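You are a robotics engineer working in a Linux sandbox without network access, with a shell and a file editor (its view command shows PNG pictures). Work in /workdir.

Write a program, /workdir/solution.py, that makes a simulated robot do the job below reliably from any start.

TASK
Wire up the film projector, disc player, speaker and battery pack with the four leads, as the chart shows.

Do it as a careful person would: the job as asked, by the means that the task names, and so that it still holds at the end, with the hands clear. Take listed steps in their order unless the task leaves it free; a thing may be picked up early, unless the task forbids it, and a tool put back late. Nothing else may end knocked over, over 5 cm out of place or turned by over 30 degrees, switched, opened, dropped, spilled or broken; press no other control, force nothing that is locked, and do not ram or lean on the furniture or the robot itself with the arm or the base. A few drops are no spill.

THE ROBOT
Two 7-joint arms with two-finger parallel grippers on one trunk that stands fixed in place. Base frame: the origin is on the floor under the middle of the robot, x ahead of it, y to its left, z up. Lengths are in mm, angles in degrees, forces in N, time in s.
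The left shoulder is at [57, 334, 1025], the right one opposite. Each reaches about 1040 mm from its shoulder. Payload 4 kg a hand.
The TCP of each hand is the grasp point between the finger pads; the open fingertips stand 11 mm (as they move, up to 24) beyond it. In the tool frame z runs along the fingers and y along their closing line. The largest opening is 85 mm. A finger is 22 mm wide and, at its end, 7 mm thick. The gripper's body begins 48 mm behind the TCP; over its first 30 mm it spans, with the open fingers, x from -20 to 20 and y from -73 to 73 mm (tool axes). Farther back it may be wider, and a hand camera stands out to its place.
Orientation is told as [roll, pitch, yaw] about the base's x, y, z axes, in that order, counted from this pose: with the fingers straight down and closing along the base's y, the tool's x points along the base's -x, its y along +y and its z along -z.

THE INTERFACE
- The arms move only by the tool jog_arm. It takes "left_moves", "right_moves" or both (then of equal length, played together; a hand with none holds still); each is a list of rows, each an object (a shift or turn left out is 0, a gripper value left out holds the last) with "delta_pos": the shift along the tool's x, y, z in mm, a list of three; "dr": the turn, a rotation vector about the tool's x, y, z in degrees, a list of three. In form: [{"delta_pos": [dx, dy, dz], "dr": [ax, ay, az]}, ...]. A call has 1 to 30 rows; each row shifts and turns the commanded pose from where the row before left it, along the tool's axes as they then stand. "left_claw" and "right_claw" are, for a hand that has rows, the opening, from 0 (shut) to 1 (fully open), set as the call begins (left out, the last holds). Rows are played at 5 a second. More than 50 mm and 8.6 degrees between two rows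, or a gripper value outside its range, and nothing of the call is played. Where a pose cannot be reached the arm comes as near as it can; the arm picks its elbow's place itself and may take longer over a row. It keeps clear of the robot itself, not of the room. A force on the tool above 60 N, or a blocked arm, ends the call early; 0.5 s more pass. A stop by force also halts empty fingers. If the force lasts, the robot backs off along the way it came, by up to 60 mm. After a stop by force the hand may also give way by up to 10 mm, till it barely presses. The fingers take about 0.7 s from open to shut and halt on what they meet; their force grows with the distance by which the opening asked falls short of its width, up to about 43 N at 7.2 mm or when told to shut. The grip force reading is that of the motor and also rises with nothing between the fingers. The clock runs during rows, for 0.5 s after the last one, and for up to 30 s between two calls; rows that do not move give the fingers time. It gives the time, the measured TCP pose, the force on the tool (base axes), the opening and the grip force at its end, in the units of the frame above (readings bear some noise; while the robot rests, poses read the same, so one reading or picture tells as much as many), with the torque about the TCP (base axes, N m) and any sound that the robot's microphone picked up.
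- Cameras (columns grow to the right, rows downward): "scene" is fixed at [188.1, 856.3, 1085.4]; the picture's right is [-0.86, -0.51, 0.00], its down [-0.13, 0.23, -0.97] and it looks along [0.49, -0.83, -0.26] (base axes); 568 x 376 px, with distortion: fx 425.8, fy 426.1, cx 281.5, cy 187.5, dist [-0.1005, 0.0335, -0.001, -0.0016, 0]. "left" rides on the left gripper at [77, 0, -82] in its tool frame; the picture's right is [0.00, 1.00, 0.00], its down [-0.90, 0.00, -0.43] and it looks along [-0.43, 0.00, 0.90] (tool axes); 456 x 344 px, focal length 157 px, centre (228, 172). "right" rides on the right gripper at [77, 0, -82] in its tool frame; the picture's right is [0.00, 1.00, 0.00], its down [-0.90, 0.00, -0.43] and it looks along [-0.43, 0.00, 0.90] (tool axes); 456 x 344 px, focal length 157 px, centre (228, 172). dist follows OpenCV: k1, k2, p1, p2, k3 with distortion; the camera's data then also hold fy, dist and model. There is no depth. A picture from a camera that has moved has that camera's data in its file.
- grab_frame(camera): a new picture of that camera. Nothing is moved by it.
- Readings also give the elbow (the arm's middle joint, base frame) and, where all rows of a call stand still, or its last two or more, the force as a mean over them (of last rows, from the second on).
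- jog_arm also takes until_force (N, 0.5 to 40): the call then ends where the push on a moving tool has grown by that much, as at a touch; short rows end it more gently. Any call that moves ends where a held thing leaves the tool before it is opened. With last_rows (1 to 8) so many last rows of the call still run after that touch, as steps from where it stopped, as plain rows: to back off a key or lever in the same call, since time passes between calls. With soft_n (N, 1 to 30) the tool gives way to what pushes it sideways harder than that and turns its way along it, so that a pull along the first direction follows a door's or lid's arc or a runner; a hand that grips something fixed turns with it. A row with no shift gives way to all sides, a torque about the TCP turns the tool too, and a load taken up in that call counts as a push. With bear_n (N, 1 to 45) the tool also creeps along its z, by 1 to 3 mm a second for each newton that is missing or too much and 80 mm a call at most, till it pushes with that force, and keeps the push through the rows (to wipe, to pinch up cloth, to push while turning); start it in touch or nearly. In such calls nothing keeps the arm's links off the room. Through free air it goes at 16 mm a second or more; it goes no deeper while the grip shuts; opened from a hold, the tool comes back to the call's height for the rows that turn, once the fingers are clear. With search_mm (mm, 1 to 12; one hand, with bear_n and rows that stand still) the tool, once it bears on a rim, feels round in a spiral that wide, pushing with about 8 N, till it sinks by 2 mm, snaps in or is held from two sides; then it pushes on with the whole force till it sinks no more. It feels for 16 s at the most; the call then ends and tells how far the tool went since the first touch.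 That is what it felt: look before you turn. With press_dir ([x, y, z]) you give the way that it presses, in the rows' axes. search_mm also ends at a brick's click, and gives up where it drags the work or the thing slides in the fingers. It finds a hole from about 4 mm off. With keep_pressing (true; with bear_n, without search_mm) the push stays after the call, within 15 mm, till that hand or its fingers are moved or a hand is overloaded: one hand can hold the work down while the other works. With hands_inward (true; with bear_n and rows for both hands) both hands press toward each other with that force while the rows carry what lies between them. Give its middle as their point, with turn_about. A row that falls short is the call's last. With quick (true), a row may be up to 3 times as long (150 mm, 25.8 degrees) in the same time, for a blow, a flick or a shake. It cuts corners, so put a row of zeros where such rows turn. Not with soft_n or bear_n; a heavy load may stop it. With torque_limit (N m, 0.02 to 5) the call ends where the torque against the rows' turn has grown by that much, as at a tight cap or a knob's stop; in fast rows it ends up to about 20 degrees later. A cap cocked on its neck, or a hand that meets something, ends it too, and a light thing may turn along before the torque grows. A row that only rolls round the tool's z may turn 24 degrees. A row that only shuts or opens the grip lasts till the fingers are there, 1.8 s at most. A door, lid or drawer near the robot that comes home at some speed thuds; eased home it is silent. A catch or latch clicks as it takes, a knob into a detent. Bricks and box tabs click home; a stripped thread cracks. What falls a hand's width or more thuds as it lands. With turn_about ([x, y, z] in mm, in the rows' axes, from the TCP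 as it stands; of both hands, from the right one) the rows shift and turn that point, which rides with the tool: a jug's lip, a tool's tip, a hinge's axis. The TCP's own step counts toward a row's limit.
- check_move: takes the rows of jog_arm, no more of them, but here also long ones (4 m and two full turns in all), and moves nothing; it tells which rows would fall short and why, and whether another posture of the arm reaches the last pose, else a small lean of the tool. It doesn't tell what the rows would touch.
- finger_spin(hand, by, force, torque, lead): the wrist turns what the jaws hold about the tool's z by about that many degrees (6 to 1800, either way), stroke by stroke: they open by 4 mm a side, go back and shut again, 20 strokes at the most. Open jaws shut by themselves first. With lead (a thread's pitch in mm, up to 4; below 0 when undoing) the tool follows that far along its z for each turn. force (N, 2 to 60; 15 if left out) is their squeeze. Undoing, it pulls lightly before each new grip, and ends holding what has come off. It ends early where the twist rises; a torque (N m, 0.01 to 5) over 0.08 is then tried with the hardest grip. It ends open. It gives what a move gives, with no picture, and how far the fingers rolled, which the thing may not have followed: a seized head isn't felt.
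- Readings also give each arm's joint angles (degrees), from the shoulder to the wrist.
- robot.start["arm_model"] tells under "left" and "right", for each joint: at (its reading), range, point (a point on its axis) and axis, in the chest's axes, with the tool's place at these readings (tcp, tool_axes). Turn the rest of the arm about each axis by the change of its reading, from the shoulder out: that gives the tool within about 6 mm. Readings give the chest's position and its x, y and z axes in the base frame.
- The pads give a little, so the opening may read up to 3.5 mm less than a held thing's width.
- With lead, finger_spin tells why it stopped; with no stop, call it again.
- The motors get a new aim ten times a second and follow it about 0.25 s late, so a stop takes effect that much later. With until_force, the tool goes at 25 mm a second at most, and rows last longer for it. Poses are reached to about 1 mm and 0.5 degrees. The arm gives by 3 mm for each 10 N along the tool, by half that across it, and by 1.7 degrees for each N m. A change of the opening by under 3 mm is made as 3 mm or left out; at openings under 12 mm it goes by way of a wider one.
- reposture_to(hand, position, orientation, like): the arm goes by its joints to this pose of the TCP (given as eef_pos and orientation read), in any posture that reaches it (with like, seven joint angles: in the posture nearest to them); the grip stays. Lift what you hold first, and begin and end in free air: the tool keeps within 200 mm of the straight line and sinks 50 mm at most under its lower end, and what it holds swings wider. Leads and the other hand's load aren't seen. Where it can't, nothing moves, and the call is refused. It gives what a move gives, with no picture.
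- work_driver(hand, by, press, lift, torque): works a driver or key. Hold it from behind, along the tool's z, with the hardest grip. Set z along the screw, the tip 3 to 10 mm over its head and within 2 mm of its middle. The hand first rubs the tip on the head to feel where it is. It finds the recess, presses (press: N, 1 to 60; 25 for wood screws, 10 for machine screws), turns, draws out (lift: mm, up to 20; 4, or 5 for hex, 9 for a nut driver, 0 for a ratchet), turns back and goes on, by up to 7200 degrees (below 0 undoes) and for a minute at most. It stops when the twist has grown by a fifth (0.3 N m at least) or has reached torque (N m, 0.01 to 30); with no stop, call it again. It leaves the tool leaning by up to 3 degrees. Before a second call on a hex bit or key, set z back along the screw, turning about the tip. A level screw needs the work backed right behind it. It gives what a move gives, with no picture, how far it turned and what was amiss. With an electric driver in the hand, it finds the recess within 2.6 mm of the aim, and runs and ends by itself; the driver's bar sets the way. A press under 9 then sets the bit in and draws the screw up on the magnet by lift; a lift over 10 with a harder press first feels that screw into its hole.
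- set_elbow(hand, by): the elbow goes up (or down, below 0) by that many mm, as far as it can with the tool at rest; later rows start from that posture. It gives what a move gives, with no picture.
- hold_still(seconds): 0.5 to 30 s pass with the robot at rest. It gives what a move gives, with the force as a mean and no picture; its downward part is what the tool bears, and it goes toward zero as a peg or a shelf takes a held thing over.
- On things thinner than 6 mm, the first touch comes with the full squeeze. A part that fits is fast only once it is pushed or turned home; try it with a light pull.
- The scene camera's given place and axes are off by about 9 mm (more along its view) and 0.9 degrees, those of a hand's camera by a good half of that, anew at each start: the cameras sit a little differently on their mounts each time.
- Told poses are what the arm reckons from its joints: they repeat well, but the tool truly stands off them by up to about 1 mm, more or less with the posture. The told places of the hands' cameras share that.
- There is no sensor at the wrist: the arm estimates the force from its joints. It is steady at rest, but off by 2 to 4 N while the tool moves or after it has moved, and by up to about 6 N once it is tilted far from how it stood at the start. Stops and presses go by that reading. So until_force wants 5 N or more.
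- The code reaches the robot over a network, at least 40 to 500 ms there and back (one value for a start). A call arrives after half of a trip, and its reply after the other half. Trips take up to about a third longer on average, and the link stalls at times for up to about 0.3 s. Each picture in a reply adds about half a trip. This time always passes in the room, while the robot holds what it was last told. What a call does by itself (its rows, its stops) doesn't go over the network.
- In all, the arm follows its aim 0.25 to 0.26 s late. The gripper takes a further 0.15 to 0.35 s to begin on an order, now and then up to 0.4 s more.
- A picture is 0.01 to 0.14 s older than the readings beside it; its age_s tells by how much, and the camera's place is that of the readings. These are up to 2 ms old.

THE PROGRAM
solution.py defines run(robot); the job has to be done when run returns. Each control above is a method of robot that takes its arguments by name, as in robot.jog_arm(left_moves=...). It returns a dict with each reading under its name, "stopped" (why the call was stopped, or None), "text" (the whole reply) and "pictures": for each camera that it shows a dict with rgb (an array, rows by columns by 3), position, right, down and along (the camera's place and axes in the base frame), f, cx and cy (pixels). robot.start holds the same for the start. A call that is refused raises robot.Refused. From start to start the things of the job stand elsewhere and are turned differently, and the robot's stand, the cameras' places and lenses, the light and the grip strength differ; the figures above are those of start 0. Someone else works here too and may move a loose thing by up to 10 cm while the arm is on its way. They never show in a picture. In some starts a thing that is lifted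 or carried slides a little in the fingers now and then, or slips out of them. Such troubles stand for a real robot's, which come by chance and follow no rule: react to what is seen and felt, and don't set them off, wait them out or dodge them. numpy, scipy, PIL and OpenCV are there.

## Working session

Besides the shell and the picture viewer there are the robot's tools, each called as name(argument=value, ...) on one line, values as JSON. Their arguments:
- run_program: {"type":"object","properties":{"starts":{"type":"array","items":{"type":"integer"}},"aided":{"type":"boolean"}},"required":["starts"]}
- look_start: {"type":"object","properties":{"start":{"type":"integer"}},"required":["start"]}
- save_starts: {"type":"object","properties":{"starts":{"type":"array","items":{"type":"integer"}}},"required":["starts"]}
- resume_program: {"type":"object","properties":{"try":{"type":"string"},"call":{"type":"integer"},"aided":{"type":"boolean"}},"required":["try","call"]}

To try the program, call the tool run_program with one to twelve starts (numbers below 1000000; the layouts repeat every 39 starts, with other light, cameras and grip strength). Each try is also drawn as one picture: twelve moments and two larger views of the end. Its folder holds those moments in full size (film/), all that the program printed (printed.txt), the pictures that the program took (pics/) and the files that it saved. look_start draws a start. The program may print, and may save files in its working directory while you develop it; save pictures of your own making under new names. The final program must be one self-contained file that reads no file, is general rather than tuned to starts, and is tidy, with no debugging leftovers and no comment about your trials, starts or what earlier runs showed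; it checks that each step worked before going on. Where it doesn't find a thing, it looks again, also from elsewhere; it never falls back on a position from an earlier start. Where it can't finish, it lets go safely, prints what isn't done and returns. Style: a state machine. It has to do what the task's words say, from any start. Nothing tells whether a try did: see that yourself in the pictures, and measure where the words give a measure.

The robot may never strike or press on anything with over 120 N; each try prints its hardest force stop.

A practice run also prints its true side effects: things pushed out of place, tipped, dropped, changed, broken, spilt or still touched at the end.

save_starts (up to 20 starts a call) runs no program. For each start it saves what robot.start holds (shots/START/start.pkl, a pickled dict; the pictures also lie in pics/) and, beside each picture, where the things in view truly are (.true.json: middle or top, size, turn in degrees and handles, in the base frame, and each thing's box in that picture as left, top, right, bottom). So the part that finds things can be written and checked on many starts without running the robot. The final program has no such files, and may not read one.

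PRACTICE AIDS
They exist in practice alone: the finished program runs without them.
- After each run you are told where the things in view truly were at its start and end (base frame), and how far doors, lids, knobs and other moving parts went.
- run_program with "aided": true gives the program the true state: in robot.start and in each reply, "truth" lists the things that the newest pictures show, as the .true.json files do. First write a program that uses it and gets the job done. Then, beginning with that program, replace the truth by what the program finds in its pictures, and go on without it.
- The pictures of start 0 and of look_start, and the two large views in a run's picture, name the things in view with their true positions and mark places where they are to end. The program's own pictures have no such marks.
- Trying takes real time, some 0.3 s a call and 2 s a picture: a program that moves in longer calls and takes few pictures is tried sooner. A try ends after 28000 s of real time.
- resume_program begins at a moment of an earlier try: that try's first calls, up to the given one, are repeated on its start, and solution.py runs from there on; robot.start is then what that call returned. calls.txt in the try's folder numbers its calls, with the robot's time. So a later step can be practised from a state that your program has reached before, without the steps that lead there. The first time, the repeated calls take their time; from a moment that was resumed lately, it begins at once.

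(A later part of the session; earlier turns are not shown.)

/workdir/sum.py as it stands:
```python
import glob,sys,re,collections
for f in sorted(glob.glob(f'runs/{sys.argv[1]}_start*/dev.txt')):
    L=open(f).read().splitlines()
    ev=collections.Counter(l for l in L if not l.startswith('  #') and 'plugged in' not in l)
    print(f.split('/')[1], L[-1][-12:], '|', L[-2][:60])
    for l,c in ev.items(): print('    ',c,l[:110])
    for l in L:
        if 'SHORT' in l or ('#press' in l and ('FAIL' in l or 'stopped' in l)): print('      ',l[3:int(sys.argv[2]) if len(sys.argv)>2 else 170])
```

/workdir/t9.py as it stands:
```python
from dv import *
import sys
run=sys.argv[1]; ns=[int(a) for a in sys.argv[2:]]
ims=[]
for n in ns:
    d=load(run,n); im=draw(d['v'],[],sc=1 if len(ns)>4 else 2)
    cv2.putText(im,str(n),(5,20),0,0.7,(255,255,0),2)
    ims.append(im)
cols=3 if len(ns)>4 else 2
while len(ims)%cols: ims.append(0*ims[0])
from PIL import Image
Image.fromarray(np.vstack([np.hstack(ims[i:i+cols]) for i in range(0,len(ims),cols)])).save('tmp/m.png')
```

run_program(starts=[15,20,21,22,24,25,26,27,29,30,31,33], aided=true)

```text
start 15: the program ran to its end; ended at 1063 s after 554 calls; force stops 0; side effects: none; picture: runs/021_start15/film.png
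truly, at the start (base frame, mm): white lead middle [516.0, 391.0, 742.0]; white plug middle [624.0, 432.0, 744.0], turned -107.0 degrees; white plug middle [585.0, 297.0, 745.0], turned -107.0 degrees; blue lead middle [535.0, 79.0, 743.0]; blue plug middle [629.0, 221.0, 746.0], turned -85.0 degrees; blue plug middle [653.0, -47.0, 746.0], turned -87.0 degrees; red lead middle [555.0, -39.0, 742.0]; red plug middle [647.0, -8.0, 746.0], turned -99.0 degrees; red plug middle [634.0, -97.0, 746.0], turned -99.0 degrees; green lead middle [605.0, -295.0, 742.0]; green plug middle [677.0, -221.0, 745.0], turned -73.0 degrees; green plug middle [706.0, -317.0, 745.0], turned -73.0 degrees; battery pack middle [780.0, 228.0, 788.0], turned -90.0 degrees
truly, at the end (base frame, mm): white lead middle [619.0, 366.0, 762.0]; white plug middle [715.0, 465.0, 776.0], turned -90.0 degrees; white plug middle [687.0, 259.0, 776.0], turned -90.0 degrees; blue lead middle [653.0, 237.0, 769.0]; blue plug middle [716.0, 375.0, 776.0], turned -90.0 degrees; blue plug middle [691.0, 30.0, 746.0], turned -16.0 degrees; red lead middle [620.0, 137.0, 756.0]; red plug middle [688.0, 193.0, 776.0], turned -89.0 degrees; red plug middle [716.0, 101.0, 775.0], turned -89.0 degrees; green lead middle [631.0, -150.0, 761.0]; green plug middle [718.0, -89.0, 776.0], turned -90.0 degrees; green plug middle [718.0, -215.0, 776.0], turned -90.0 degrees
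Not done: VIDEO IN of the film projector is empty

start 20: the program ran to its end; ended at 581 s after 517 calls; force stops 0; side effects: none; picture: runs/021_start20/film.png
truly, at the start (base frame, mm): white lead middle [436.0, 209.0, 741.0]; white plug middle [480.0, 316.0, 744.0], turned -60.0 degrees; white plug middle [552.0, 196.0, 745.0], turned -60.0 degrees; blue lead middle [489.0, -25.0, 742.0]; blue plug middle [575.0, 123.0, 746.0], turned -83.0 degrees; blue plug middle [610.0, -145.0, 746.0], turned -82.0 degrees; red lead middle [524.0, -234.0, 742.0]; red plug middle [613.0, -195.0, 746.0], turned -94.0 degrees; red plug middle [606.0, -285.0, 746.0], turned -94.0 degrees; green lead middle [443.0, -265.0, 743.0]; green plug middle [537.0, -229.0, 746.0], turned -96.0 degrees; green plug middle [529.0, -322.0, 745.0], turned -98.0 degrees
truly, at the end (base frame, mm): white lead middle [582.0, 264.0, 760.0]; white plug middle [664.0, 365.0, 776.0], turned -90.0 degrees; white plug middle [666.0, 164.0, 776.0], turned -89.0 degrees; blue lead middle [576.0, 107.0, 760.0]; blue plug middle [666.0, 275.0, 776.0], turned -89.0 degrees; blue plug middle [666.0, -62.0, 776.0], turned -91.0 degrees; red lead middle [583.0, 43.0, 757.0]; red plug middle [666.0, 98.0, 776.0], turned -90.0 degrees; red plug middle [665.0, 1.0, 776.0], turned -90.0 degrees; green lead middle [583.0, -247.0, 758.0]; green plug middle [668.0, -189.0, 776.0], turned -90.0 degrees; green plug middle [669.0, -315.0, 776.0], turned -90.0 degrees
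All four leads are plugged in.

start 21: the program ran to its end; ended at 457 s after 356 calls; force stops 0; side effects: none; picture: runs/021_start21/film.png
truly, at the start (base frame, mm): white lead middle [480.0, 313.0, 742.0]; white plug middle [535.0, 415.0, 744.0], turned -66.0 degrees; white plug middle [594.0, 288.0, 745.0], turned -66.0 degrees; blue lead middle [499.0, 73.0, 742.0]; blue plug middle [573.0, 227.0, 746.0], turned -78.0 degrees; blue plug middle [631.0, -37.0, 746.0], turned -78.0 degrees; red lead middle [517.0, -147.0, 742.0]; red plug middle [614.0, -133.0, 746.0], turned -109.0 degrees; red plug middle [584.0, -218.0, 746.0], turned -109.0 degrees; green lead middle [489.0, -327.0, 742.0]; green plug middle [570.0, -263.0, 745.0], turned -81.0 degrees; green plug middle [587.0, -362.0, 745.0], turned -81.0 degrees; speaker middle [751.0, -317.0, 825.0], turned -89.0 degrees; battery pack middle [748.0, 132.0, 788.0], turned -92.0 degrees
truly, at the end (base frame, mm): white lead middle [576.0, 271.0, 762.0]; white plug middle [665.0, 368.0, 776.0], turned -90.0 degrees; white plug middle [655.0, 169.0, 776.0], turned -92.0 degrees; blue lead middle [581.0, 107.0, 753.0]; blue plug middle [666.0, 278.0, 776.0], turned -88.0 degrees; blue plug middle [666.0, -62.0, 776.0], turned -90.0 degrees; red lead middle [575.0, 51.0, 762.0]; red plug middle [653.0, 103.0, 776.0], turned -92.0 degrees; red plug middle [667.0, 0.0, 776.0], turned -90.0 degrees; green lead middle [577.0, -248.0, 761.0]; green plug middle [668.0, -190.0, 776.0], turned -90.0 degrees; green plug middle [658.0, -317.0, 776.0], turned -90.0 degrees; speaker middle [752.0, -316.0, 825.0], turned -89.0 degrees
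All four leads are plugged in.

start 22: the program ran to its end; ended at 576 s after 415 calls; force stops 0; side effects: none; picture: runs/021_start22/film.png
truly, at the start (base frame, mm): white lead middle [458.0, 337.0, 742.0]; white plug middle [567.0, 375.0, 744.0], turned -108.0 degrees; white plug middle [525.0, 242.0, 745.0], turned -108.0 degrees; blue lead middle [449.0, 18.0, 741.0]; blue plug middle [519.0, 173.0, 746.0], turned -77.0 degrees; blue plug middle [582.0, -89.0, 746.0], turned -77.0 degrees; red lead middle [553.0, -95.0, 744.0]; red plug middle [639.0, -49.0, 746.0], turned -90.0 degrees; red plug middle [639.0, -139.0, 746.0], turned -90.0 degrees; green lead middle [441.0, -193.0, 742.0]; green plug middle [543.0, -201.0, 745.0], turned -124.0 degrees; green plug middle [488.0, -285.0, 745.0], turned -124.0 degrees; speaker middle [760.0, -365.0, 825.0], turned -90.0 degrees; film projector middle [771.0, -145.0, 788.0], turned -90.0 degrees; battery pack middle [760.0, 80.0, 788.0], turned -90.0 degrees
truly, at the end (base frame, mm): white lead middle [585.0, 203.0, 759.0]; white plug middle [665.0, 315.0, 776.0], turned -90.0 degrees; white plug middle [666.0, 114.0, 775.0], turned -91.0 degrees; blue lead middle [579.0, 57.0, 755.0]; blue plug middle [666.0, 225.0, 776.0], turned -90.0 degrees; blue plug middle [666.0, -113.0, 776.0], turned -91.0 degrees; red lead middle [581.0, 1.0, 761.0]; red plug middle [666.0, 48.0, 776.0], turned -90.0 degrees; red plug middle [665.0, -50.0, 776.0], turned -89.0 degrees; green lead middle [581.0, -305.0, 762.0]; green plug middle [668.0, -240.0, 776.0], turned -90.0 degrees; green plug middle [668.0, -365.0, 776.0], turned -90.0 degrees; speaker middle [761.0, -365.0, 825.0],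 turned -90.0 degrees
All four leads are plugged in.

start 24: the program ran to its end; ended at 409 s after 373 calls; force stops 0; side effects: none; picture: runs/021_start24/film.png
truly, at the start (base frame, mm): white lead middle [482.0, 488.0, 742.0]; white plug middle [577.0, 555.0, 744.0], turned -92.0 degrees; white plug middle [573.0, 415.0, 745.0], turned -92.0 degrees; blue lead middle [470.0, 176.0, 742.0]; blue plug middle [557.0, 323.0, 746.0], turned -83.0 degrees; blue plug middle [592.0, 56.0, 746.0], turned -83.0 degrees; red lead middle [499.0, -68.0, 742.0]; red plug middle [573.0, -5.0, 746.0], turned -77.0 degrees; red plug middle [593.0, -93.0, 746.0], turned -77.0 degrees; green lead middle [507.0, -181.0, 742.0]; green plug middle [600.0, -135.0, 745.0], turned -93.0 degrees; green plug middle [595.0, -235.0, 745.0], turned -93.0 degrees; speaker middle [760.0, -215.0, 825.0], turned -90.0 degrees; film projector middle [771.0, 5.0, 788.0], turned -90.0 degrees; battery pack middle [760.0, 230.0, 788.0], turned -90.0 degrees; disc player middle [760.0, 420.0, 774.0], turned -90.0 degrees
truly, at the end (base frame, mm): white lead middle [582.0, 365.0, 765.0]; white plug middle [664.0, 467.0, 777.0], turned -90.0 degrees; white plug middle [666.0, 263.0, 776.0], turned -91.0 degrees; blue lead middle [579.0, 206.0, 753.0]; blue plug middle [665.0, 376.0, 776.0], turned -90.0 degrees; blue plug middle [666.0, 38.0, 776.0], turned -91.0 degrees; red lead middle [581.0, 151.0, 763.0]; red plug middle [666.0, 197.0, 776.0], turned -90.0 degrees; red plug middle [666.0, 101.0, 776.0], turned -90.0 degrees; green lead middle [580.0, -152.0, 764.0]; green plug middle [667.0, -89.0, 776.0], turned -90.0 degrees; green plug middle [669.0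, -214.0, 776.0], turned -90.0 degrees; disc player middle [760.0, 421.0, 774.0], turned -90.0 degrees
All four leads are plugged in.

start 25: the program ran to its end; ended at 476 s after 357 calls; force stops 0; side effects: none; picture: runs/021_start25/film.png
truly, at the start (base frame, mm): white lead middle [418.0, 250.0, 739.0]; white plug middle [507.0, 323.0, 744.0], turned -88.0 degrees; white plug middle [515.0, 184.0, 746.0], turned -88.0 degrees; blue lead middle [510.0, 79.0, 742.0]; blue plug middle [616.0, 213.0, 746.0], turned -90.0 degrees; blue plug middle [615.0, -57.0, 746.0], turned -90.0 degrees; red lead middle [475.0, -140.0, 742.0]; red plug middle [568.0, -110.0, 746.0], turned -100.0 degrees; red plug middle [553.0, -199.0, 746.0], turned -100.0 degrees; green lead middle [518.0, -361.0, 742.0]; green plug middle [574.0, -274.0, 745.0], turned -62.0 degrees; green plug middle [621.0, -362.0, 745.0], turned -62.0 degrees; disc player middle [748.0, 320.0, 774.0], turned -90.0 degrees; battery pack middle [760.0, 130.0, 788.0], turned -90.0 degrees
truly, at the end (base frame, mm): white lead middle [581.0, 266.0, 763.0]; white plug middle [664.0, 368.0, 776.0], turned -89.0 degrees; white plug middle [665.0, 164.0, 776.0], turned -91.0 degrees; blue lead middle [581.0, 106.0, 753.0]; blue plug middle [666.0, 278.0, 776.0], turned -89.0 degrees; blue plug middle [666.0, -63.0, 776.0], turned -90.0 degrees; red lead middle [581.0, 51.0, 763.0]; red plug middle [665.0, 97.0, 776.0], turned -90.0 degrees; red plug middle [666.0, 0.0, 776.0], turned -90.0 degrees; green lead middle [580.0, -249.0, 761.0]; green plug middle [668.0, -190.0, 776.0], turned -89.0 degrees; green plug middle [667.0, -315.0, 776.0], turned -90.0 degrees;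 speaker middle [760.0, -315.0, 825.0], turned -90.0 degrees
All four leads are plugged in.

start 26: the program ran to its end; ended at 794 s after 591 calls; force stops 2, the hardest at 86 N; side effects: none; picture: runs/021_start26/film.png
truly, at the start (base frame, mm): white lead middle [431.0, 330.0, 741.0]; white plug middle [525.0, 398.0, 744.0], turned -91.0 degrees; white plug middle [523.0, 258.0, 745.0], turned -91.0 degrees; blue lead middle [474.0, -18.0, 742.0]; blue plug middle [586.0, 110.0, 746.0], turned -93.0 degrees; blue plug middle [571.0, -159.0, 746.0], turned -93.0 degrees; red lead middle [499.0, -9.0, 742.0]; red plug middle [596.0, -12.0, 746.0], turned -119.0 degrees; red plug middle [552.0, -90.0, 746.0], turned -119.0 degrees; green lead middle [436.0, -249.0, 742.0]; green plug middle [538.0, -232.0, 745.0], turned -110.0 degrees; green plug middle [504.0, -326.0, 745.0], turned -110.0 degrees; battery pack middle [760.0, 130.0, 788.0], turned -90.0 degrees; disc player middle [760.0, 320.0, 774.0], turned -90.0 degrees; speaker middle [750.0, -314.0, 825.0], turned -88.0 degrees
truly, at the end (base frame, mm): white lead middle [583.0, 267.0, 757.0]; white plug middle [664.0, 364.0, 776.0], turned -87.0 degrees; white plug middle [663.0, 168.0, 776.0], turned -93.0 degrees; blue lead middle [577.0, 103.0, 753.0]; blue plug middle [666.0, 276.0, 776.0], turned -90.0 degrees; blue plug middle [666.0, -62.0, 776.0], turned -90.0 degrees; red lead middle [594.0, 78.0, 794.0]; red plug middle [660.0, 102.0, 777.0], turned -94.0 degrees; red plug middle [666.0, 1.0, 776.0], turned -91.0 degrees; green lead middle [578.0, -247.0, 761.0]; green plug middle [669.0, -190.0, 776.0], turned -90.0 degrees; green plug middle [660.0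, -316.0, 776.0], turned -89.0 degrees; speaker middle [752.0, -314.0, 825.0], turned -88.0 degrees
All four leads are plugged in.

start 27: the program ran to its end; ended at 473 s after 384 calls; force stops 0; side effects: none; picture: runs/021_start27/film.png
truly, at the start (base frame, mm): white lead middle [493.0, 363.0, 741.0]; white plug middle [609.0, 366.0, 744.0], turned -126.0 degrees; white plug middle [528.0, 252.0, 745.0], turned -126.0 degrees; blue lead middle [517.0, -40.0, 742.0]; blue plug middle [603.0, 107.0, 746.0], turned -82.0 degrees; blue plug middle [639.0, -160.0, 746.0], turned -82.0 degrees; red lead middle [548.0, -32.0, 742.0]; red plug middle [631.0, 19.0, 746.0], turned -86.0 degrees; red plug middle [637.0, -70.0, 746.0], turned -86.0 degrees; green lead middle [568.0, -328.0, 742.0]; green plug middle [646.0, -261.0, 745.0], turned -78.0 degrees; green plug middle [667.0, -359.0, 745.0], turned -78.0 degrees; speaker middle [810.0, -315.0, 825.0], turned -90.0 degrees; battery pack middle [810.0, 130.0, 788.0], turned -90.0 degrees
truly, at the end (base frame, mm): white lead middle [633.0, 264.0, 758.0]; white plug middle [714.0, 365.0, 776.0], turned -89.0 degrees; white plug middle [715.0, 163.0, 776.0], turned -90.0 degrees; blue lead middle [629.0, 106.0, 755.0]; blue plug middle [716.0, 275.0, 776.0], turned -90.0 degrees; blue plug middle [716.0, -63.0, 776.0], turned -90.0 degrees; red lead middle [630.0, 50.0, 760.0]; red plug middle [715.0, 97.0, 775.0], turned -90.0 degrees; red plug middle [715.0, 0.0, 776.0], turned -90.0 degrees; green lead middle [631.0, -253.0, 763.0]; green plug middle [718.0, -190.0, 776.0], turned -90.0 degrees
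All four leads are plugged in.

start 29: the program ran to its end; ended at 417 s after 334 calls; force stops 0; side effects: none; picture: runs/021_start29/film.png
truly, at the start (base frame, mm): white lead middle [534.0, 291.0, 742.0]; white plug middle [615.0, 374.0, 744.0], turned -82.0 degrees; white plug middle [636.0, 236.0, 745.0], turned -82.0 degrees; blue lead middle [446.0, 83.0, 740.0]; blue plug middle [579.0, 190.0, 746.0], turned -103.0 degrees; blue plug middle [514.0, -77.0, 747.0], turned -106.0 degrees; red lead middle [533.0, -58.0, 742.0]; red plug middle [608.0, 4.0, 746.0], turned -78.0 degrees; red plug middle [627.0, -84.0, 746.0], turned -78.0 degrees; green lead middle [466.0, -323.0, 742.0]; green plug middle [526.0, -240.0, 745.0], turned -65.0 degrees; green plug middle [569.0, -330.0, 745.0], turned -65.0 degrees; battery pack middle [760.0, 130.0, 788.0], turned -90.0 degrees; speaker middle [735.0, -314.0, 825.0], turned -90.0 degrees
truly, at the end (base frame, mm): white lead middle [581.0, 263.0, 763.0]; white plug middle [664.0, 364.0, 776.0], turned -89.0 degrees; white plug middle [665.0, 163.0, 776.0], turned -90.0 degrees; blue lead middle [576.0, 106.0, 759.0]; blue plug middle [666.0, 275.0, 776.0], turned -90.0 degrees; blue plug middle [666.0, -62.0, 776.0], turned -91.0 degrees; red lead middle [583.0, 52.0, 757.0]; red plug middle [666.0, 97.0, 776.0], turned -90.0 degrees; red plug middle [667.0, 0.0, 776.0], turned -90.0 degrees; green lead middle [568.0, -247.0, 763.0]; green plug middle [669.0, -190.0, 776.0], turned -90.0 degrees; green plug middle [642.0, -315.0, 776.0], turned -90.0 degrees; speaker middle [736.0, -314.0, 825.0], turned -90.0 degrees
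All four leads are plugged in.

start 30: the program ran to its end; ended at 463 s after 367 calls; force stops 0; side effects: none; picture: runs/021_start30/film.png
truly, at the start (base frame, mm): white lead middle [462.0, 339.0, 742.0]; white plug middle [534.0, 430.0, 744.0], turned -76.0 degrees; white plug middle [569.0, 294.0, 745.0], turned -76.0 degrees; blue lead middle [501.0, -19.0, 742.0]; blue plug middle [610.0, 113.0, 746.0], turned -91.0 degrees; blue plug middle [603.0, -157.0, 746.0], turned -91.0 degrees; red lead middle [485.0, -148.0, 744.0]; red plug middle [575.0, -112.0, 746.0], turned -95.0 degrees; red plug middle [567.0, -201.0, 746.0], turned -95.0 degrees; green lead middle [489.0, -336.0, 742.0]; green plug middle [580.0, -287.0, 745.0], turned -90.0 degrees; green plug middle [579.0, -386.0, 745.0], turned -90.0 degrees
truly, at the end (base frame, mm): white lead middle [582.0, 260.0, 756.0]; white plug middle [664.0, 365.0, 776.0], turned -89.0 degrees; white plug middle [665.0, 164.0, 776.0], turned -91.0 degrees; blue lead middle [578.0, 107.0, 756.0]; blue plug middle [666.0, 275.0, 776.0], turned -89.0 degrees; blue plug middle [666.0, -62.0, 776.0], turned -91.0 degrees; red lead middle [582.0, 51.0, 758.0]; red plug middle [665.0, 97.0, 775.0], turned -90.0 degrees; red plug middle [666.0, 1.0, 776.0], turned -90.0 degrees; green lead middle [580.0, -249.0, 762.0]; green plug middle [667.0, -189.0, 776.0], turned -90.0 degrees; green plug middle [668.0, -315.0, 777.0], turned -91.0 degrees
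All four leads are plugged in.

start 31: the program ran to its end; ended at 503 s after 382 calls; force stops 0; side effects: none; picture: runs/021_start31/film.png
truly, at the start (base frame, mm): white lead middle [435.0, 365.0, 741.0]; white plug middle [534.0, 424.0, 744.0], turned -97.0 degrees; white plug middle [519.0, 285.0, 745.0], turned -97.0 degrees; blue lead middle [429.0, -15.0, 735.0]; blue plug middle [516.0, 131.0, 746.0], turned -84.0 degrees; blue plug middle [549.0, -138.0, 747.0], turned -84.0 degrees; red lead middle [541.0, -131.0, 742.0]; red plug middle [626.0, -84.0, 746.0], turned -88.0 degrees; red plug middle [628.0, -174.0, 746.0], turned -88.0 degrees; green lead middle [451.0, -243.0, 742.0]; green plug middle [554.0, -241.0, 745.0], turned -118.0 degrees; green plug middle [508.0, -329.0, 745.0], turned -118.0 degrees
truly, at the end (base frame, mm): white lead middle [583.0, 261.0, 756.0]; white plug middle [665.0, 367.0, 776.0], turned -89.0 degrees; white plug middle [665.0, 163.0, 776.0], turned -90.0 degrees; blue lead middle [570.0, 101.0, 755.0]; blue plug middle [666.0, 277.0, 776.0], turned -89.0 degrees; blue plug middle [666.0, -62.0, 776.0], turned -90.0 degrees; red lead middle [583.0, 57.0, 758.0]; red plug middle [665.0, 97.0, 776.0], turned -91.0 degrees; red plug middle [666.0, 1.0, 776.0], turned -90.0 degrees; green lead middle [581.0, -248.0, 761.0]; green plug middle [668.0, -189.0, 776.0], turned -90.0 degrees; green plug middle [668.0, -314.0, 776.0], turned -91.0 degrees
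All four leads are plugged in.

start 33: the program ran to its end; ended at 3119 s after 1569 calls; force stops 0; side effects: none; picture: runs/021_start33/film.png
truly, at the start (base frame, mm): white lead middle [545.0, 341.0, 742.0]; white plug middle [644.0, 400.0, 744.0], turned -96.0 degrees; white plug middle [630.0, 261.0, 745.0], turned -96.0 degrees; blue lead middle [513.0, -59.0, 743.0]; blue plug middle [568.0, 100.0, 746.0], turned -70.0 degrees; blue plug middle [661.0, -153.0, 746.0], turned -73.0 degrees; red lead middle [562.0, -159.0, 742.0]; red plug middle [646.0, -107.0, 746.0], turned -85.0 degrees; red plug middle [651.0, -197.0, 746.0], turned -87.0 degrees; green lead middle [502.0, -317.0, 742.0]; green plug middle [562.0, -233.0, 745.0], turned -64.0 degrees; green plug middle [605.0, -323.0, 745.0], turned -64.0 degrees; speaker middle [810.0, -315.0, 825.0], turned -90.0 degrees; film projector middle [821.0, -95.0, 788.0], turned -90.0 degrees
truly, at the end (base frame, mm): white lead middle [628.0, 255.0, 756.0]; white plug middle [708.0, 359.0, 776.0], turned -87.0 degrees; white plug middle [716.0, 164.0, 775.0], turned -90.0 degrees; blue lead middle [586.0, 106.0, 760.0]; blue plug middle [712.0, 269.0, 776.0], turned -87.0 degrees; blue plug middle [617.0, -53.0, 776.0], turned -107.0 degrees; red lead middle [602.0, 84.0, 755.0]; red plug middle [716.0, 98.0, 776.0], turned -91.0 degrees; red plug middle [634.0, 7.0, 776.0], turned -105.0 degrees; green lead middle [582.0, -260.0, 762.0]; green plug middle [584.0, -176.0, 776.0], turned -105.0 degrees; green plug middle [717.0, -318.0, 776.0], turned -90.0 degrees
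All four leads are plugged in.
```

```bash
cd /workdir; python sum.py 021 130 | cut -c1-170 | head -120
```

```text
021_start15 v143 t=1063  | Not done: VIDEO IN of the film projector is empty
     10 VIDEO IN of the film projector: the fingers came down on something
     23 VIDEO IN of the film projector: there is no room for the fingers at the plug
     1 Not done: VIDEO IN of the film projector is empty
       MOVE SHORT right [ 693.8   57.   814.3 -147.6  -25.     0. ] [687.9  35.8 882.2 -33.6   3.9   0.4] [ 1.6  0.  -0.6] 
       MOVE SHORT right [ 693.8   57.   780.3 -147.6  -25.     0. ] [686.5  35.4 874.7 -40.4   2.2   0.8] [ 0.2 -0.9 -0.3] 
       MOVE SHORT right [ 693.6   56.9  814.3 -147.3  -25.     0. ] [689.4  36.2 880.3 -33.4   4.1   0.4] [ 1.6 -1.1 -1.6] 
       MOVE SHORT right [ 693.6   56.9  780.3 -147.3  -25.     0. ] [687.5  36.3 874.4 -40.1   2.5   0.9] [ 1.1  0.  -0.6] 
       MOVE SHORT right [ 693.9   57.1  814.3 -147.5  -25.     0. ] [689.8  33.8 880.8 -33.6   4.    0.4] [ 1.1  0.  -0.9] 
       MOVE SHORT right [ 693.9   57.1  780.3 -147.5  -25.     0. ] [687.8  34.2 873.8 -40.3   2.3   0.7] [ 1.5  0.3 -0.8] 
       MOVE SHORT right [ 693.7   57.6  814.3 -147.3  -25.     0. ] [691.4  37.9 881.2 -29.9   4.8   0.4] [ 0.8  0.3 -2.6] 
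       MOVE SHORT right [ 693.7   57.6  780.3 -147.3  -25.     0. ] [690.4  37.3 878.4 -33.5   4.2   0.6] [ 1.4  0.5 -1.3] 
       MOVE SHORT right [ 693.7   57.6  828.3 -147.3  -25.     0. ] [687.8  37.7 860.2 -43.6   1.6   1. ] [ 1.   0.3 -1.4] 
       MOVE SHORT right [ 693.8   57.1  814.3 -147.5  -25.     0. ] [689.1  35.7 880.8 -34.1   3.7   0.7] [ 1.2 -0.7 -1.1] 
       MOVE SHORT right [ 693.8   57.1  780.3 -147.5  -25.     0. ] [686.8  36.1 874.6 -40.7   2.2   0.9] [ 1.4 -1.2 -0.9] 
       MOVE SHORT right [ 693.9   56.9  814.3 -147.4  -25.     0. ] [689.5  34.7 881.  -34.3   3.6   0.6] [ 0.4 -0.4 -1.9] 
       MOVE SHORT right [ 693.9   56.9  780.3 -147.4  -25.     0. ] [688.7  34.7 874.5 -41.    2.1   1.1] [ 1.2  1.5 -0.8] 
       MOVE SHORT right [ 693.7   57.   814.3 -147.3  -25.     0. ] [689.6  34.6 881.3 -33.9   4.1   0.4] [ 1.9 -0.2 -1.4] 
       MOVE SHORT right [ 693.7   57.   780.3 -147.3  -25.     0. ] [687.6  34.3 874.3 -40.4   2.6   0.6] [ 2.   0.4 -0.6] 
       MOVE SHORT right [ 693.8   57.   814.3 -147.5  -25.     0. ] [689.9  34.7 880.4 -33.5   3.9   0.6] [ 2.6  0.5 -1.2] 
       MOVE SHORT right [ 693.8   57.   780.3 -147.5  -25.     0. ] [688.5  35.3 873.4 -40.2   2.3   1. ] [-0.3  0.2 -0.7] 
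       MOVE SHORT right [ 693.8   57.1  814.3 -147.2  -25.     0. ] [690.7  34.8 882.  -30.5   4.4   0.3] [ 1.1 -0.7 -1. ] 
       MOVE SHORT right [ 693.8   57.1  780.3 -147.2  -25.     0. ] [688.6  35.  875.6 -36.9   3.2   0.6] [ 2.  -0.4 -0.1] 
       MOVE SHORT right [ 693.8   57.1  828.3 -147.2  -25.     0. ] [687.7  36.4 857.1 -49.9  -0.1   1.1] [ 0.9 -0.4 -1.5] 
       MOVE SHORT left [420.  560.  990.3   0.   -0.    0. ] [422.  558.9 995.9  -0.3  -0.4   0.1] [-0.5 -1.9 -0.6] 
021_start20  v120 t=581  | All four leads are plugged in.
     1 SOUND IN of the speaker: the plug has slid in the fingers
     1 SOUND IN of the speaker: the plug is laid down to be taken anew
     1 SOUND OUT of the film projector: the fingers came down on something
     1 SOUND OUT of the film projector: the plug is laid down to be taken anew
     3 5 V of the battery pack: the plug has missed the hole
     1 VIDEO OUT of the disc player: the plug is laid down to be taken anew
       press USB-A FAIL   w 16.8 maxF 20 lat [2.2 0.9] off [0.8 0.4] 0.2:2(-0.0) 1.2:6(-0.4) 1.3:11(-0.3) 1.3:14(-0.4) 1.3:20(-0.4)
       press USB-A FAIL   w 16.8 maxF 23 lat [0.7 2.3] off [0.7 0.5] 0.2:4(0.5) 1.1:8(0.0) 1.0:13(0.1) 1.0:19(0.1) 1.1:23(0.0)
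       press USB-A FAIL   w 16.8 maxF 21 lat [1.6 1.1] off [0.6 0.7] 0.7:4(0.6) 1.4:8(-0.7) 1.3:12(-0.6) 1.3:17(-0.6) 1.3:21(-0.6)
021_start21 E v86 t=457  | All four leads are plugged in.
021_start22 E v93 t=576  | All four leads are plugged in.
     1 5 V IN of the disc player: the plug is laid down to be taken anew
     1 5 V IN of the disc player: the plug has missed the hole
       press USB-C FAIL   w 12.9 maxF 26 lat [2.3 4.7] off [0.8 0.5] 0.9:1(0.1) 3.4:3(-0.4) 3.3:9(-0.5) 3.3:14(-0.4) 3.4:16(-0.5) 3.3:
021_start24 E v89 t=409  | All four leads are plugged in.
     1 VIDEO OUT of the disc player: the plug is laid down to be taken anew
021_start25 E v88 t=476  | All four leads are plugged in.
021_start26  v140 t=794  | All four leads are plugged in.
     2 VIDEO OUT of the disc player: the plug is laid down to be taken anew
     1 VIDEO OUT of the disc player: the fingers came down on something
     1 5 V of the battery pack: the plug isn't in the socket
     1 5 V of the battery pack: the plug isn't where it seemed to be
     2 5 V of the battery pack: the plug has missed the hole
     1 19 V of the battery pack: the plug isn't in the socket
       MOVE SHORT left [589.6 215.2 832.2   0.   -0.    0. ] [595.  178.4 827.1  -0.4   1.   -3.3] [ 13.7 -31.7 -15.9] 
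       MOVE SHORT left [589.6 215.2 784.2   0.   -0.    0. ] [600.5 183.2 797.7   1.8   1.8  -5.5] [ 2.7 -8.3 -0.6] stopped in row 4 (
       MOVE SHORT left [589.6 215.2 770.2   0.   -0.    0. ] [598.4 181.2 793.6   0.8   1.6  -5. ] [ 0.6 -3.5  0.3] stopped in row 4 (
       MOVE SHORT left [589.6 215.2 832.2   0.   -0.    0. ] [595.3 187.8 824.8   0.2   0.6  -2.1] [ 13.1 -30.6 -15.1] 
       MOVE SHORT left [526.4 214.8 890.4   0.   10.    0. ] [581.1 164.4 843.9   4.6   7.3  -6.2] [ 15.5 -12.2 -17.6] stopped in row 
       MOVE SHORT left [654.1 186.8 825.4   0.   -0.    0. ] [645.6 185.4 828.2  -0.9  -0.6  -0.7] [-5.5 -8.8 -3.2] 
       MOVE SHORT left [614.3 187.2 783.8   5.2  -0.    0. ] [619.4 189.9 791.5   5.5   0.9  -0.2] [-1.2 -6.   7.2] 
       MOVE SHORT left [614.3 187.2 831.8   5.2  -0.    0. ] [613.4 184.8 824.7   5.2  -0.4   0. ] [ 1.2 -9.4 -4.2] 
       MOVE SHORT left [526.4 186.8 890.4   0.   10.    0. ] [567.9 160.7 859.2   3.8   8.8  -2.8] [1.1 0.4 0.5] stopped in row 3 (lef
       MOVE SHORT left [607.2 187.8 833.    3.4  -0.    0. ] [609.7 186.1 827.2   3.   -0.1  -0.1] [  7.6  -2.1 -12.5] 
       MOVE SHORT left [589.3 233.1 834.   -0.   -0.    0. ] [594.  217.2 832.5  -1.    0.8  -1.1] [ 21.8 -22.1 -19.6] 
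       MOVE SHORT left [589.3 233.1 786.   -0.   -0.    0. ] [589.1 234.3 799.   -0.1   0.6  -0.7] [ 15.  -19.8   1.3] 
       MOVE SHORT left [589.3 233.1 772.   -0.   -0.    0. ] [580.4 250.1 771.7   1.1  -1.1   1.6] [-0.9  0.1  2. ] stopped in row 6 (
       press USB-A FAIL   w 16.6 maxF 16 lat [0.7 5.1] off [0.6 0.5] -0.2:-0(0.2) 0.0:6(0.4) 0.1:9(0.4) 0.3:16(0.5)
       press USB-A FAIL   w 16.6 maxF 18 lat [2.2 1.9] off [0.7 1. ] -1.1:-0(-0.6) -0.2:5(-1.0) -0.2:9(-0.8) -0.2:14(-1.0) -0.0:18(-0.
021_start27 E v92 t=473  | All four leads are plugged in.
     1 VIDEO IN of the film projector: the plug has slid in the fingers
     1 VIDEO IN of the film projector: the plug is laid down to be taken anew
021_start29 E v86 t=417  | All four leads are plugged in.
021_start30 E v89 t=463  | All four leads are plugged in.
     1 VIDEO OUT of the disc player: the plug is laid down to be taken anew
021_start31 E v89 t=503  | All four leads are plugged in.
     1 VIDEO IN of the film projector: the plug is laid down to be taken anew
021_start33 v495 t=3119  | All four leads are plugged in.
     3 VIDEO IN of the film projector: the plug is laid down to be taken anew
     10 VIDEO IN of the film projector: the plug isn't where it seemed to be
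     1 VIDEO OUT of the disc player: the fingers came down on something
     2 VIDEO OUT of the disc player: the plug is laid down to be taken anew
     8 No loose blue plug is in sight.
     6 VIDEO IN of the film projector: the fingers shut to 12.0 mm
     1 5 V IN of the disc player: pressed home
     1 VIDEO IN of the film projector: there is no room for the fingers at the plug
     1 19 V IN of the film projector: pressed home
     1 VIDEO OUT of the disc player: the plug isn't in the socket
       MOVE SHORT left [574.7  47.4 783.1 -61.   25.    0. ] [571.6  49.4 790.3 -61.1  24.9  -0.3] [-9.1  4.7  4.9] 
       MOVE SHORT left [574.7  47.4 769.1 -61.   25.    0. ] [573.   49.9 790.8 -61.   25.1  -0.4] [-4.3  2.7  0.2] stopped in row 4 (
       MOVE SHORT left [574.7  47.4 831.1 -61.   25.    0. ] [576.4  44.8 825.6 -60.8  25.    0.5] [-1.5  1.   0.7] 
       MOVE SHORT left [584.5  66.8 890.3   0.   10.    0. ] [603.5  51.8 868.2  -0.3   6.7   0.2] [-1.4  1.5 -0.5] stopped in row 3 (
       MOVE SHORT right [685.   62.5 837.6   0.   12.    0. ] [678.1  59.  858.5  -0.4  11.6  -1.8] [-17.  -15.3  25.2] 
       MOVE SHORT right [ 632.9   64.1  813.5 -117.    -0.     0. ] [ 637.3   70.5  794.  -116.2   -1.8   -0.5] [-1.3  0.   0.9] 
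       MOVE SHORT right [575.3 -35.1 825.6   0.   -0.    0. ] [586.9 -38.5 855.4  -0.4   3.5   0.4] [10.2 -7.  40.6] 
       MOVE SHORT right [584.5 -35.1 890.6   0.   10.    0. ] [574.5 -33.6 859.6   0.4   6.6  -0.2] [-0.8 -0.4 -1.3] stopped in row 1 
       MOVE SHORT left [383.8  22.6 890.3   0.   -0.    0. ] [377.   24.3 890.4  -0.    0.2   0.1] [-2.   1.7 -1. ] 
       press USB-C FAIL   w 6.8 maxF 40 lat [1.7 5.3] off [0.9 2.1] 3.2:8(-1.8) 3.9:13(-0.9) 4.1:14(-0.7) 3.9:17(1.5) 4.0:20(1.6) 4.1:
       MOVE SHORT left [420.  560.  990.3   0.   -0.    0. ] [419.2 563.7 985.3  -0.4   0.1  -0.1] [-2.1 -2.3 -0.6] 
       MOVE SHORT right [ 458.7 -434.5  890.6    0.    10.     0. ] [ 457.9 -438.1  885.6    0.1   10.3    0.2] [-3.   1.  -1.4] 
       MOVE SHORT right [558.4 -33.8 890.6   0.   -0.    0. ] [558.2 -39.4 887.7  -0.1   0.4  -0.2] [-1.6 -0.5 -1.4] 
       MOVE SHORT left [558.8 251.2 890.3   0.   -0.    0. ] [554.6 256.  888.    0.3   0.2  -0.1] [-1.3 -0.6 -1. ] 
       press barrel FAIL   w 6.0 maxF 30 lat [12.  12.7] off [3.2 3.2] 3.9:10(0.4) 4.0:13(-0.9) 5.2:14(0.9) 6.3:14(2.1) 8.3:15(2.6) 8.
       MOVE SHORT left [631.6 129.8 855.3   0.   35.    0. ] [626.2 129.1 851.9   0.2  34.9  -0.1] [-2.3 -1.  -1.9] 
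```

```bash
cd /workdir && grep -v "#press\|#sees\|#hold\|#seated\|#locate" runs/021_start26/dev.txt | sed -n 20,75p | cut -c1-200; echo; grep -v "#press\|#sees\|#hold\|#seated\|#locate" runs/021_start33/dev.txt | sed -n 4,70p | cut -c1-200
```

```text
  #plan right PLUG_IN [-14.5   0. ] 0.8 6 6 [ 517.3 -335.6  768.3  -68.    27. ]
  #grip -> SIGHT v43 t=232 right
  #push -> RELEASE v46 t=262 right
SOUND IN of the speaker: plugged in
  #search blue [('HDMI', array([585.7, 111.3]), -2, 0.9), ('HDMI', array([ 572.5, -158.5]), -5, 0.89)]
  #plan right PLUG_IN [-14.5   0. ] 0.8 6 6 [ 561.9 -158.4  768.    -3.5   20. ]
  #grip -> SIGHT v50 t=287 right
  #push -> RELEASE v53 t=309 right
VIDEO IN of the film projector: plugged in
  #search white [('USB-C', array([524.7, 398.7]), -1, 0.87), ('USB-A', array([522.7, 258.4]), -1, 0.89)]
  #plan left PLUG_IN [-14.5   0. ] 0.8 6 6 [513.  258.6 767.8  -1.1  20. ]
  #grip -> SIGHT v57 t=334 left
  #push -> RELEASE v60 t=351 left
5 V of the battery pack: plugged in
  #search blue [('HDMI', array([585.6, 111.1]), -3, 0.82)]
  #plan left SHIFT [-13.   0.] 5.199999999999999 3 3 [586.5 111.5 769.8  -2.9  -0. ]
  #grip -> LAY_DOWN v63 t=381 left
  #MOVE SHORT left [589.6 215.2 832.2   0.   -0.    0. ] [595.  178.4 827.1  -0.4   1.   -3.3] [ 13.7 -31.7 -15.9] 
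  #MOVE SHORT left [589.6 215.2 784.2   0.   -0.    0. ] [600.5 183.2 797.7   1.8   1.8  -5.5] [ 2.7 -8.3 -0.6] stopped in row 4 (left hand): the arm was blocked; the commanded pose is now the measure
  #MOVE SHORT left [589.6 215.2 770.2   0.   -0.    0. ] [598.4 181.2 793.6   0.8   1.6  -5. ] [ 0.6 -3.5  0.3] stopped in row 4 (left hand): the force on the tool changed by as much as was asked; the
  #MOVE SHORT left [589.6 215.2 832.2   0.   -0.    0. ] [595.3 187.8 824.8   0.2   0.6  -2.1] [ 13.1 -30.6 -15.1] 
VIDEO OUT of the disc player: the plug is laid down to be taken anew
  #lay_down -> CHOOSE v63 t=392 left
  #MOVE SHORT left [526.4 214.8 890.4   0.   10.    0. ] [581.1 164.4 843.9   4.6   7.3  -6.2] [ 15.5 -12.2 -17.6] stopped in row 3 (left hand): the force on the tool passed its limit at 86 N (the rea
  #search blue [('HDMI', array([614.1, 186.8]), 4, 0.92)]
  #MOVE SHORT left [654.1 186.8 825.4   0.   -0.    0. ] [645.6 185.4 828.2  -0.9  -0.6  -0.7] [-5.5 -8.8 -3.2] 
  #plan left SHIFT [-13.   0.] 5.199999999999999 3 3 [614.4 186.8 769.8   5.2  -0. ]
  #MOVE SHORT left [614.3 187.2 783.8   5.2  -0.    0. ] [619.4 189.9 791.5   5.5   0.9  -0.2] [-1.2 -6.   7.2] 
  #MOVE SHORT left [614.3 187.2 831.8   5.2  -0.    0. ] [613.4 184.8 824.7   5.2  -0.4   0. ] [ 1.2 -9.4 -4.2] 
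VIDEO OUT of the disc player: the fingers came down on something
  #grip -> CHOOSE v66 t=402 left
  #HEARD choose pop t=404
  #MOVE SHORT left [526.4 186.8 890.4   0.   10.    0. ] [567.9 160.7 859.2   3.8   8.8  -2.8] [1.1 0.4 0.5] stopped in row 3 (left hand): the force on the tool passed its limit at 73 N (the readings 
  #search blue [('HDMI', array([613. , 186.9]), 4, 0.91)]
  #plan left SHIFT [-20.   0.] 5.199999999999999 3 3 [606.2 186.9 769.8   3.8  -0. ]
  #grip -> LAY_DOWN v69 t=415 left
  #MOVE SHORT left [607.2 187.8 833.    3.4  -0.    0. ] [609.7 186.1 827.2   3.   -0.1  -0.1] [  7.6  -2.1 -12.5] 
  #MOVE SHORT left [589.3 233.1 834.   -0.   -0.    0. ] [594.  217.2 832.5  -1.    0.8  -1.1] [ 21.8 -22.1 -19.6] 
  #MOVE SHORT left [589.3 233.1 786.   -0.   -0.    0. ] [589.1 234.3 799.   -0.1   0.6  -0.7] [ 15.  -19.8   1.3] 
  #HEARD lay_down pop t=421
  #MOVE SHORT left [589.3 233.1 772.   -0.   -0.    0. ] [580.4 250.1 771.7   1.1  -1.1   1.6] [-0.9  0.1  2. ] stopped in row 6 (left hand): the force on the tool changed by as much as was asked; the
VIDEO OUT of the disc player: the plug is laid down to be taken anew
  #lay_down -> CHOOSE v69 t=424 left
  #search white [('USB-C', array([532.9, 395.7]), 39, 0.89)]
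  #plan left PLUG_IN [-14.5   0. ] 0.8 6 6 [525.9 389.7 767.9  39.4  20. ]
  #grip -> SIGHT v73 t=441 left
  #push -> RELEASE v76 t=462 left
5 V IN of the disc player: plugged in
  #search blue [('HDMI', array([580.8, 288.1]), 39, 0.9)]
  #plan left PLUG_IN [-14.5   0. ] 0.8 6 6 [573.7 281.9 767.7  39.2  20. ]
  #grip -> SIGHT v80 t=482 left
  #push -> RELEASE v83 t=500 left
VIDEO OUT of the disc player: plugged in
  #inspect -> RESEAT v91 t=534 left
5 V of the battery pack: the plug isn't in the socket
  #reseat -> CHOOSE v93 t=553 left

  #search red [('barrel', array([ 646.3, -107.8]), 4, 0.86), ('barrel', array([ 651.6, -197.1]), 1, 0.89)]
  #plan left PLUG_IN [-14.5   0. ] 0.8 6 6 [ 638.  -109.5  767.8    4.9   20. ]
  #grip -> SIGHT v23 t=95 left
  #push -> RELEASE v26 t=127 left
19 V of the battery pack: plugged in
  #search red [('barrel', array([ 636.5, -138.2]), -74, 0.83)]
  #plan right PLUG_IN [-14.5   0. ] 0.8 6 6 [ 634.1 -129.4  768.1  -74.1   20. ]
  #grip -> SIGHT v30 t=156 right
  #push -> RELEASE v33 t=184 right
19 V IN of the film projector: plugged in
  #search green [('jack', array([ 560.8, -232.8]), 26, 0.9), ('jack', array([ 603.8, -322.6]), 26, 0.87)]
  #plan right PLUG_IN [-14.5   0. ] 0.8 6 6 [ 592.6 -328.1  768.1   26.1   27. ]
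  #grip -> SIGHT v37 t=208 right
  #push -> RELEASE v40 t=239 right
SOUND IN of the speaker: plugged in
  #search green [('jack', array([ 565.1, -213.7]), 59, 0.91)]
  #plan right PLUG_IN [-14.5   0. ] 0.8 6 6 [ 560.6 -222.1  768.1   59.5   20. ]
  #grip -> SIGHT v44 t=262 right
  #push -> RELEASE v47 t=302 right
SOUND OUT of the film projector: plugged in
  #search blue [('HDMI', array([569.5, 100. ]), 16, 0.91), ('HDMI', array([687.9,  45.3]), 109, 0.87)]
  #plan left TUG [-62.9  -0.3] 0.5 21 21 [686.   -1.7 767.6  41.3  25. ]
  #grip -> LAY_DOWN v52 t=336 left
  #MOVE SHORT left [574.7  47.4 783.1 -61.   25.    0. ] [571.6  49.4 790.3 -61.1  24.9  -0.3] [-9.1  4.7  4.9] 
  #MOVE SHORT left [574.7  47.4 769.1 -61.   25.    0. ] [573.   49.9 790.8 -61.   25.1  -0.4] [-4.3  2.7  0.2] stopped in row 4 (left hand): the force on the tool changed by as much as was asked; the
  #MOVE SHORT left [574.7  47.4 831.1 -61.   25.    0. ] [576.4  44.8 825.6 -60.8  25.    0.5] [-1.5  1.   0.7] 
VIDEO IN of the film projector: the plug is laid down to be taken anew
  #lay_down -> CHOOSE v52 t=350 left
  #search blue [('HDMI', array([559.1, 106.2]), 14, 0.85), ('HDMI', array([606.7,  27.5]), 27, 0.76)]
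VIDEO IN of the film projector: the plug isn't where it seemed to be
  #approach -> CHOOSE v56 t=363 
  #MOVE SHORT left [584.5  66.8 890.3   0.   10.    0. ] [603.5  51.8 868.2  -0.3   6.7   0.2] [-1.4  1.5 -0.5] stopped in row 3 (left hand): the held thing left the tool; the commanded pose is now th
  #search blue [('HDMI', array([558.6, 104.7]), 12, 0.83), ('HDMI', array([635.4,  62.5]), -123, 0.91)]
  #MOVE SHORT right [685.   62.5 837.6   0.   12.    0. ] [678.1  59.  858.5  -0.4  11.6  -1.8] [-17.  -15.3  25.2] 
  #plan right SHIFT [-14.5   0. ] 0.8 6 6 [ 632.9   64.1  765.5 -117.    -0. ]
  #MOVE SHORT right [ 632.9   64.1  813.5 -117.    -0.     0. ] [ 637.3   70.5  794.  -116.2   -1.8   -0.5] [-1.3  0.   0.9] 
  #grip -> LAY_DOWN v59 t=390 right
VIDEO IN of the film projector: the plug is laid down to be taken anew
  #lay_down -> CHOOSE v59 t=403 right
  #search white [('USB-C', array([646.3, 399.8]), -6, 0.88), ('USB-A', array([631.6, 259.8]), -6, 0.9)]
  #plan left PLUG_IN [-14.5   0. ] 0.8 6 6 [621.3 261.1 767.7  -6.1  20. ]
  #grip -> SIGHT v63 t=427 left
  #push -> RELEASE v66 t=455 left
5 V of the battery pack: plugged in
  #search blue [('HDMI', array([550.8, 100.8]), 10, 0.77), ('HDMI', array([ 526.5, -133.6]), -118, 0.91)]
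  #plan left SHIFT [-13.   0.] 5.199999999999999 3 3 [553.3  99.5 769.6   9.3  -0. ]
VIDEO OUT of the disc player: the fingers came down on something
  #grip -> CHOOSE v69 t=484 left
  #search blue [('HDMI', array([550.8, 100.6]), 8, 0.76), ('HDMI', array([ 526.6, -133.3]), -118, 0.91)]
  #plan left TUG [-44.6  22.7] 0.5 4 4 [519.4 119.1 765.2 129.1  -0. ]
  #grip -> LAY_DOWN v72 t=518 left
VIDEO OUT of the disc player: the plug is laid down to be taken anew
  #lay_down -> CHOOSE v72 t=530 left
  #search blue [('HDMI', array([509.9, 109.5]), -47, 0.92), ('HDMI', array([536.5, -69.4]), -103, 0.76)]
  #plan left PLUG_IN [-14.5   0. ] 0.8 6 6 [502.9 116.2 767.5 -46.9  20. ]
  #grip -> SIGHT v76 t=552 left
  #push -> RELEASE v79 t=578 left
VIDEO OUT of the disc player: plugged in
  #search white [('USB-C', array([650.4, 390.8]), 44, 0.9)]
  #plan left PLUG_IN [-14.5   0. ] 0.8 6 6 [643.  384.  767.8  44.3  20. ]
  #grip -> SIGHT v83 t=601 left
  #push -> RELEASE v86 t=620 left
5 V IN of the disc player: plugged in
  #search blue [('HDMI', array([540.6, -39.8]), -143, 0.73)]
  #plan right PLUG_IN [-14.5   0. ] 0.8 6 6 [ 545.1  -29.5  767.9 -142.5   20. ]
VIDEO IN of the film projector: the plug isn't where it seemed to be
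  #grip -> CHOOSE v89 t=644 right
```

```bash
cd /workdir && python t9.py 021_start26 19 47 61 62 63 64 65 66 67
```

```text
(no output)
```

View /workdir/tmp/m.png

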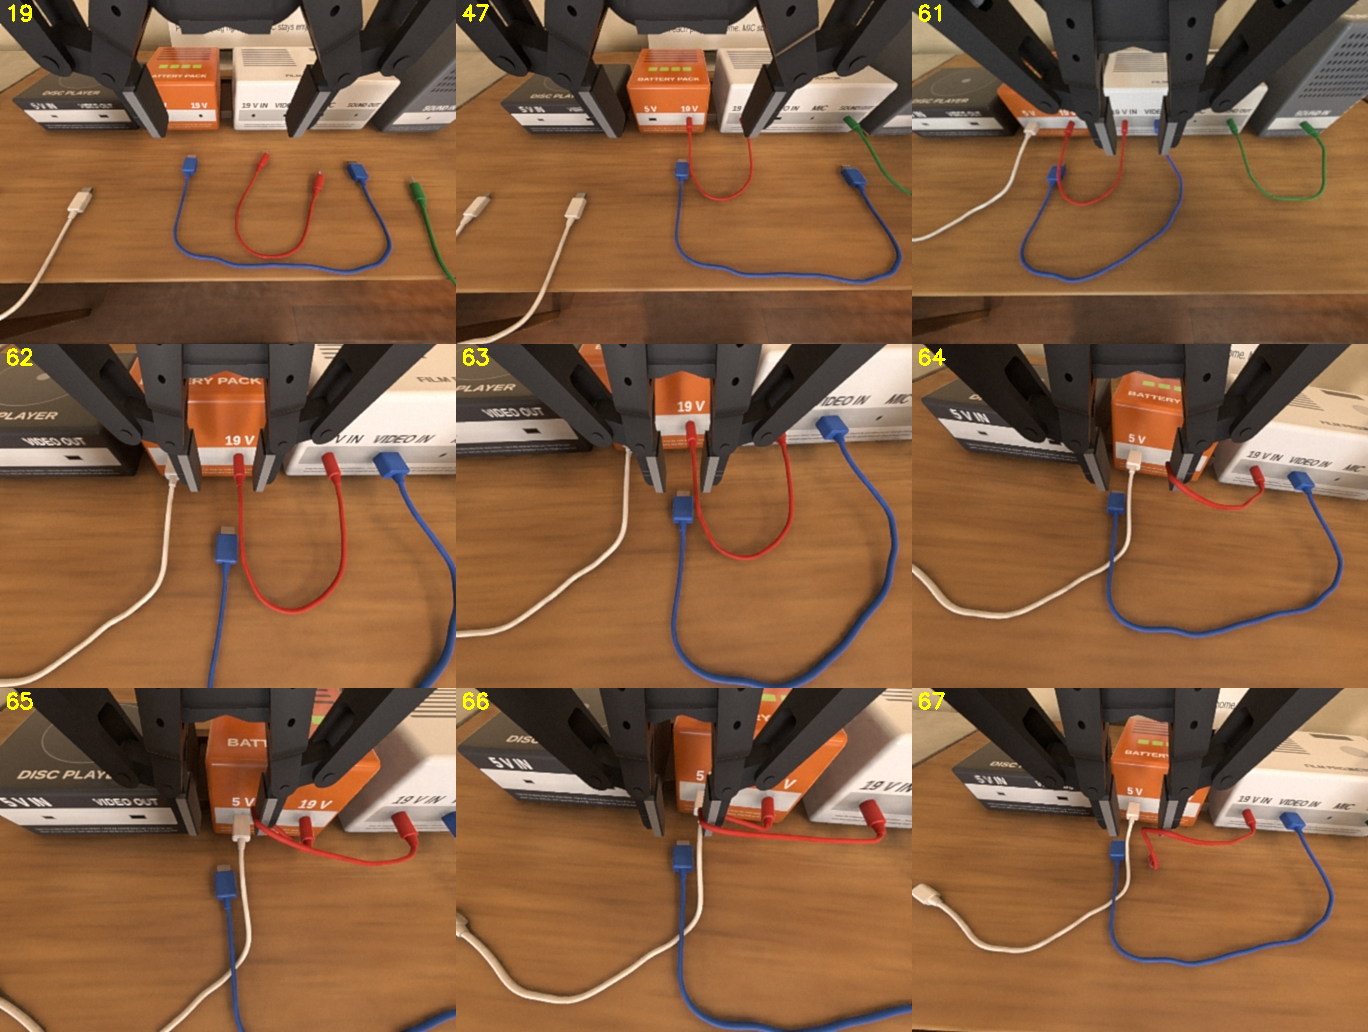

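```bash
cd /workdir && python t9.py 021_start33 20 27 34 48 51 52 53 56 57 59 60 67
```

```text
(no output)
```

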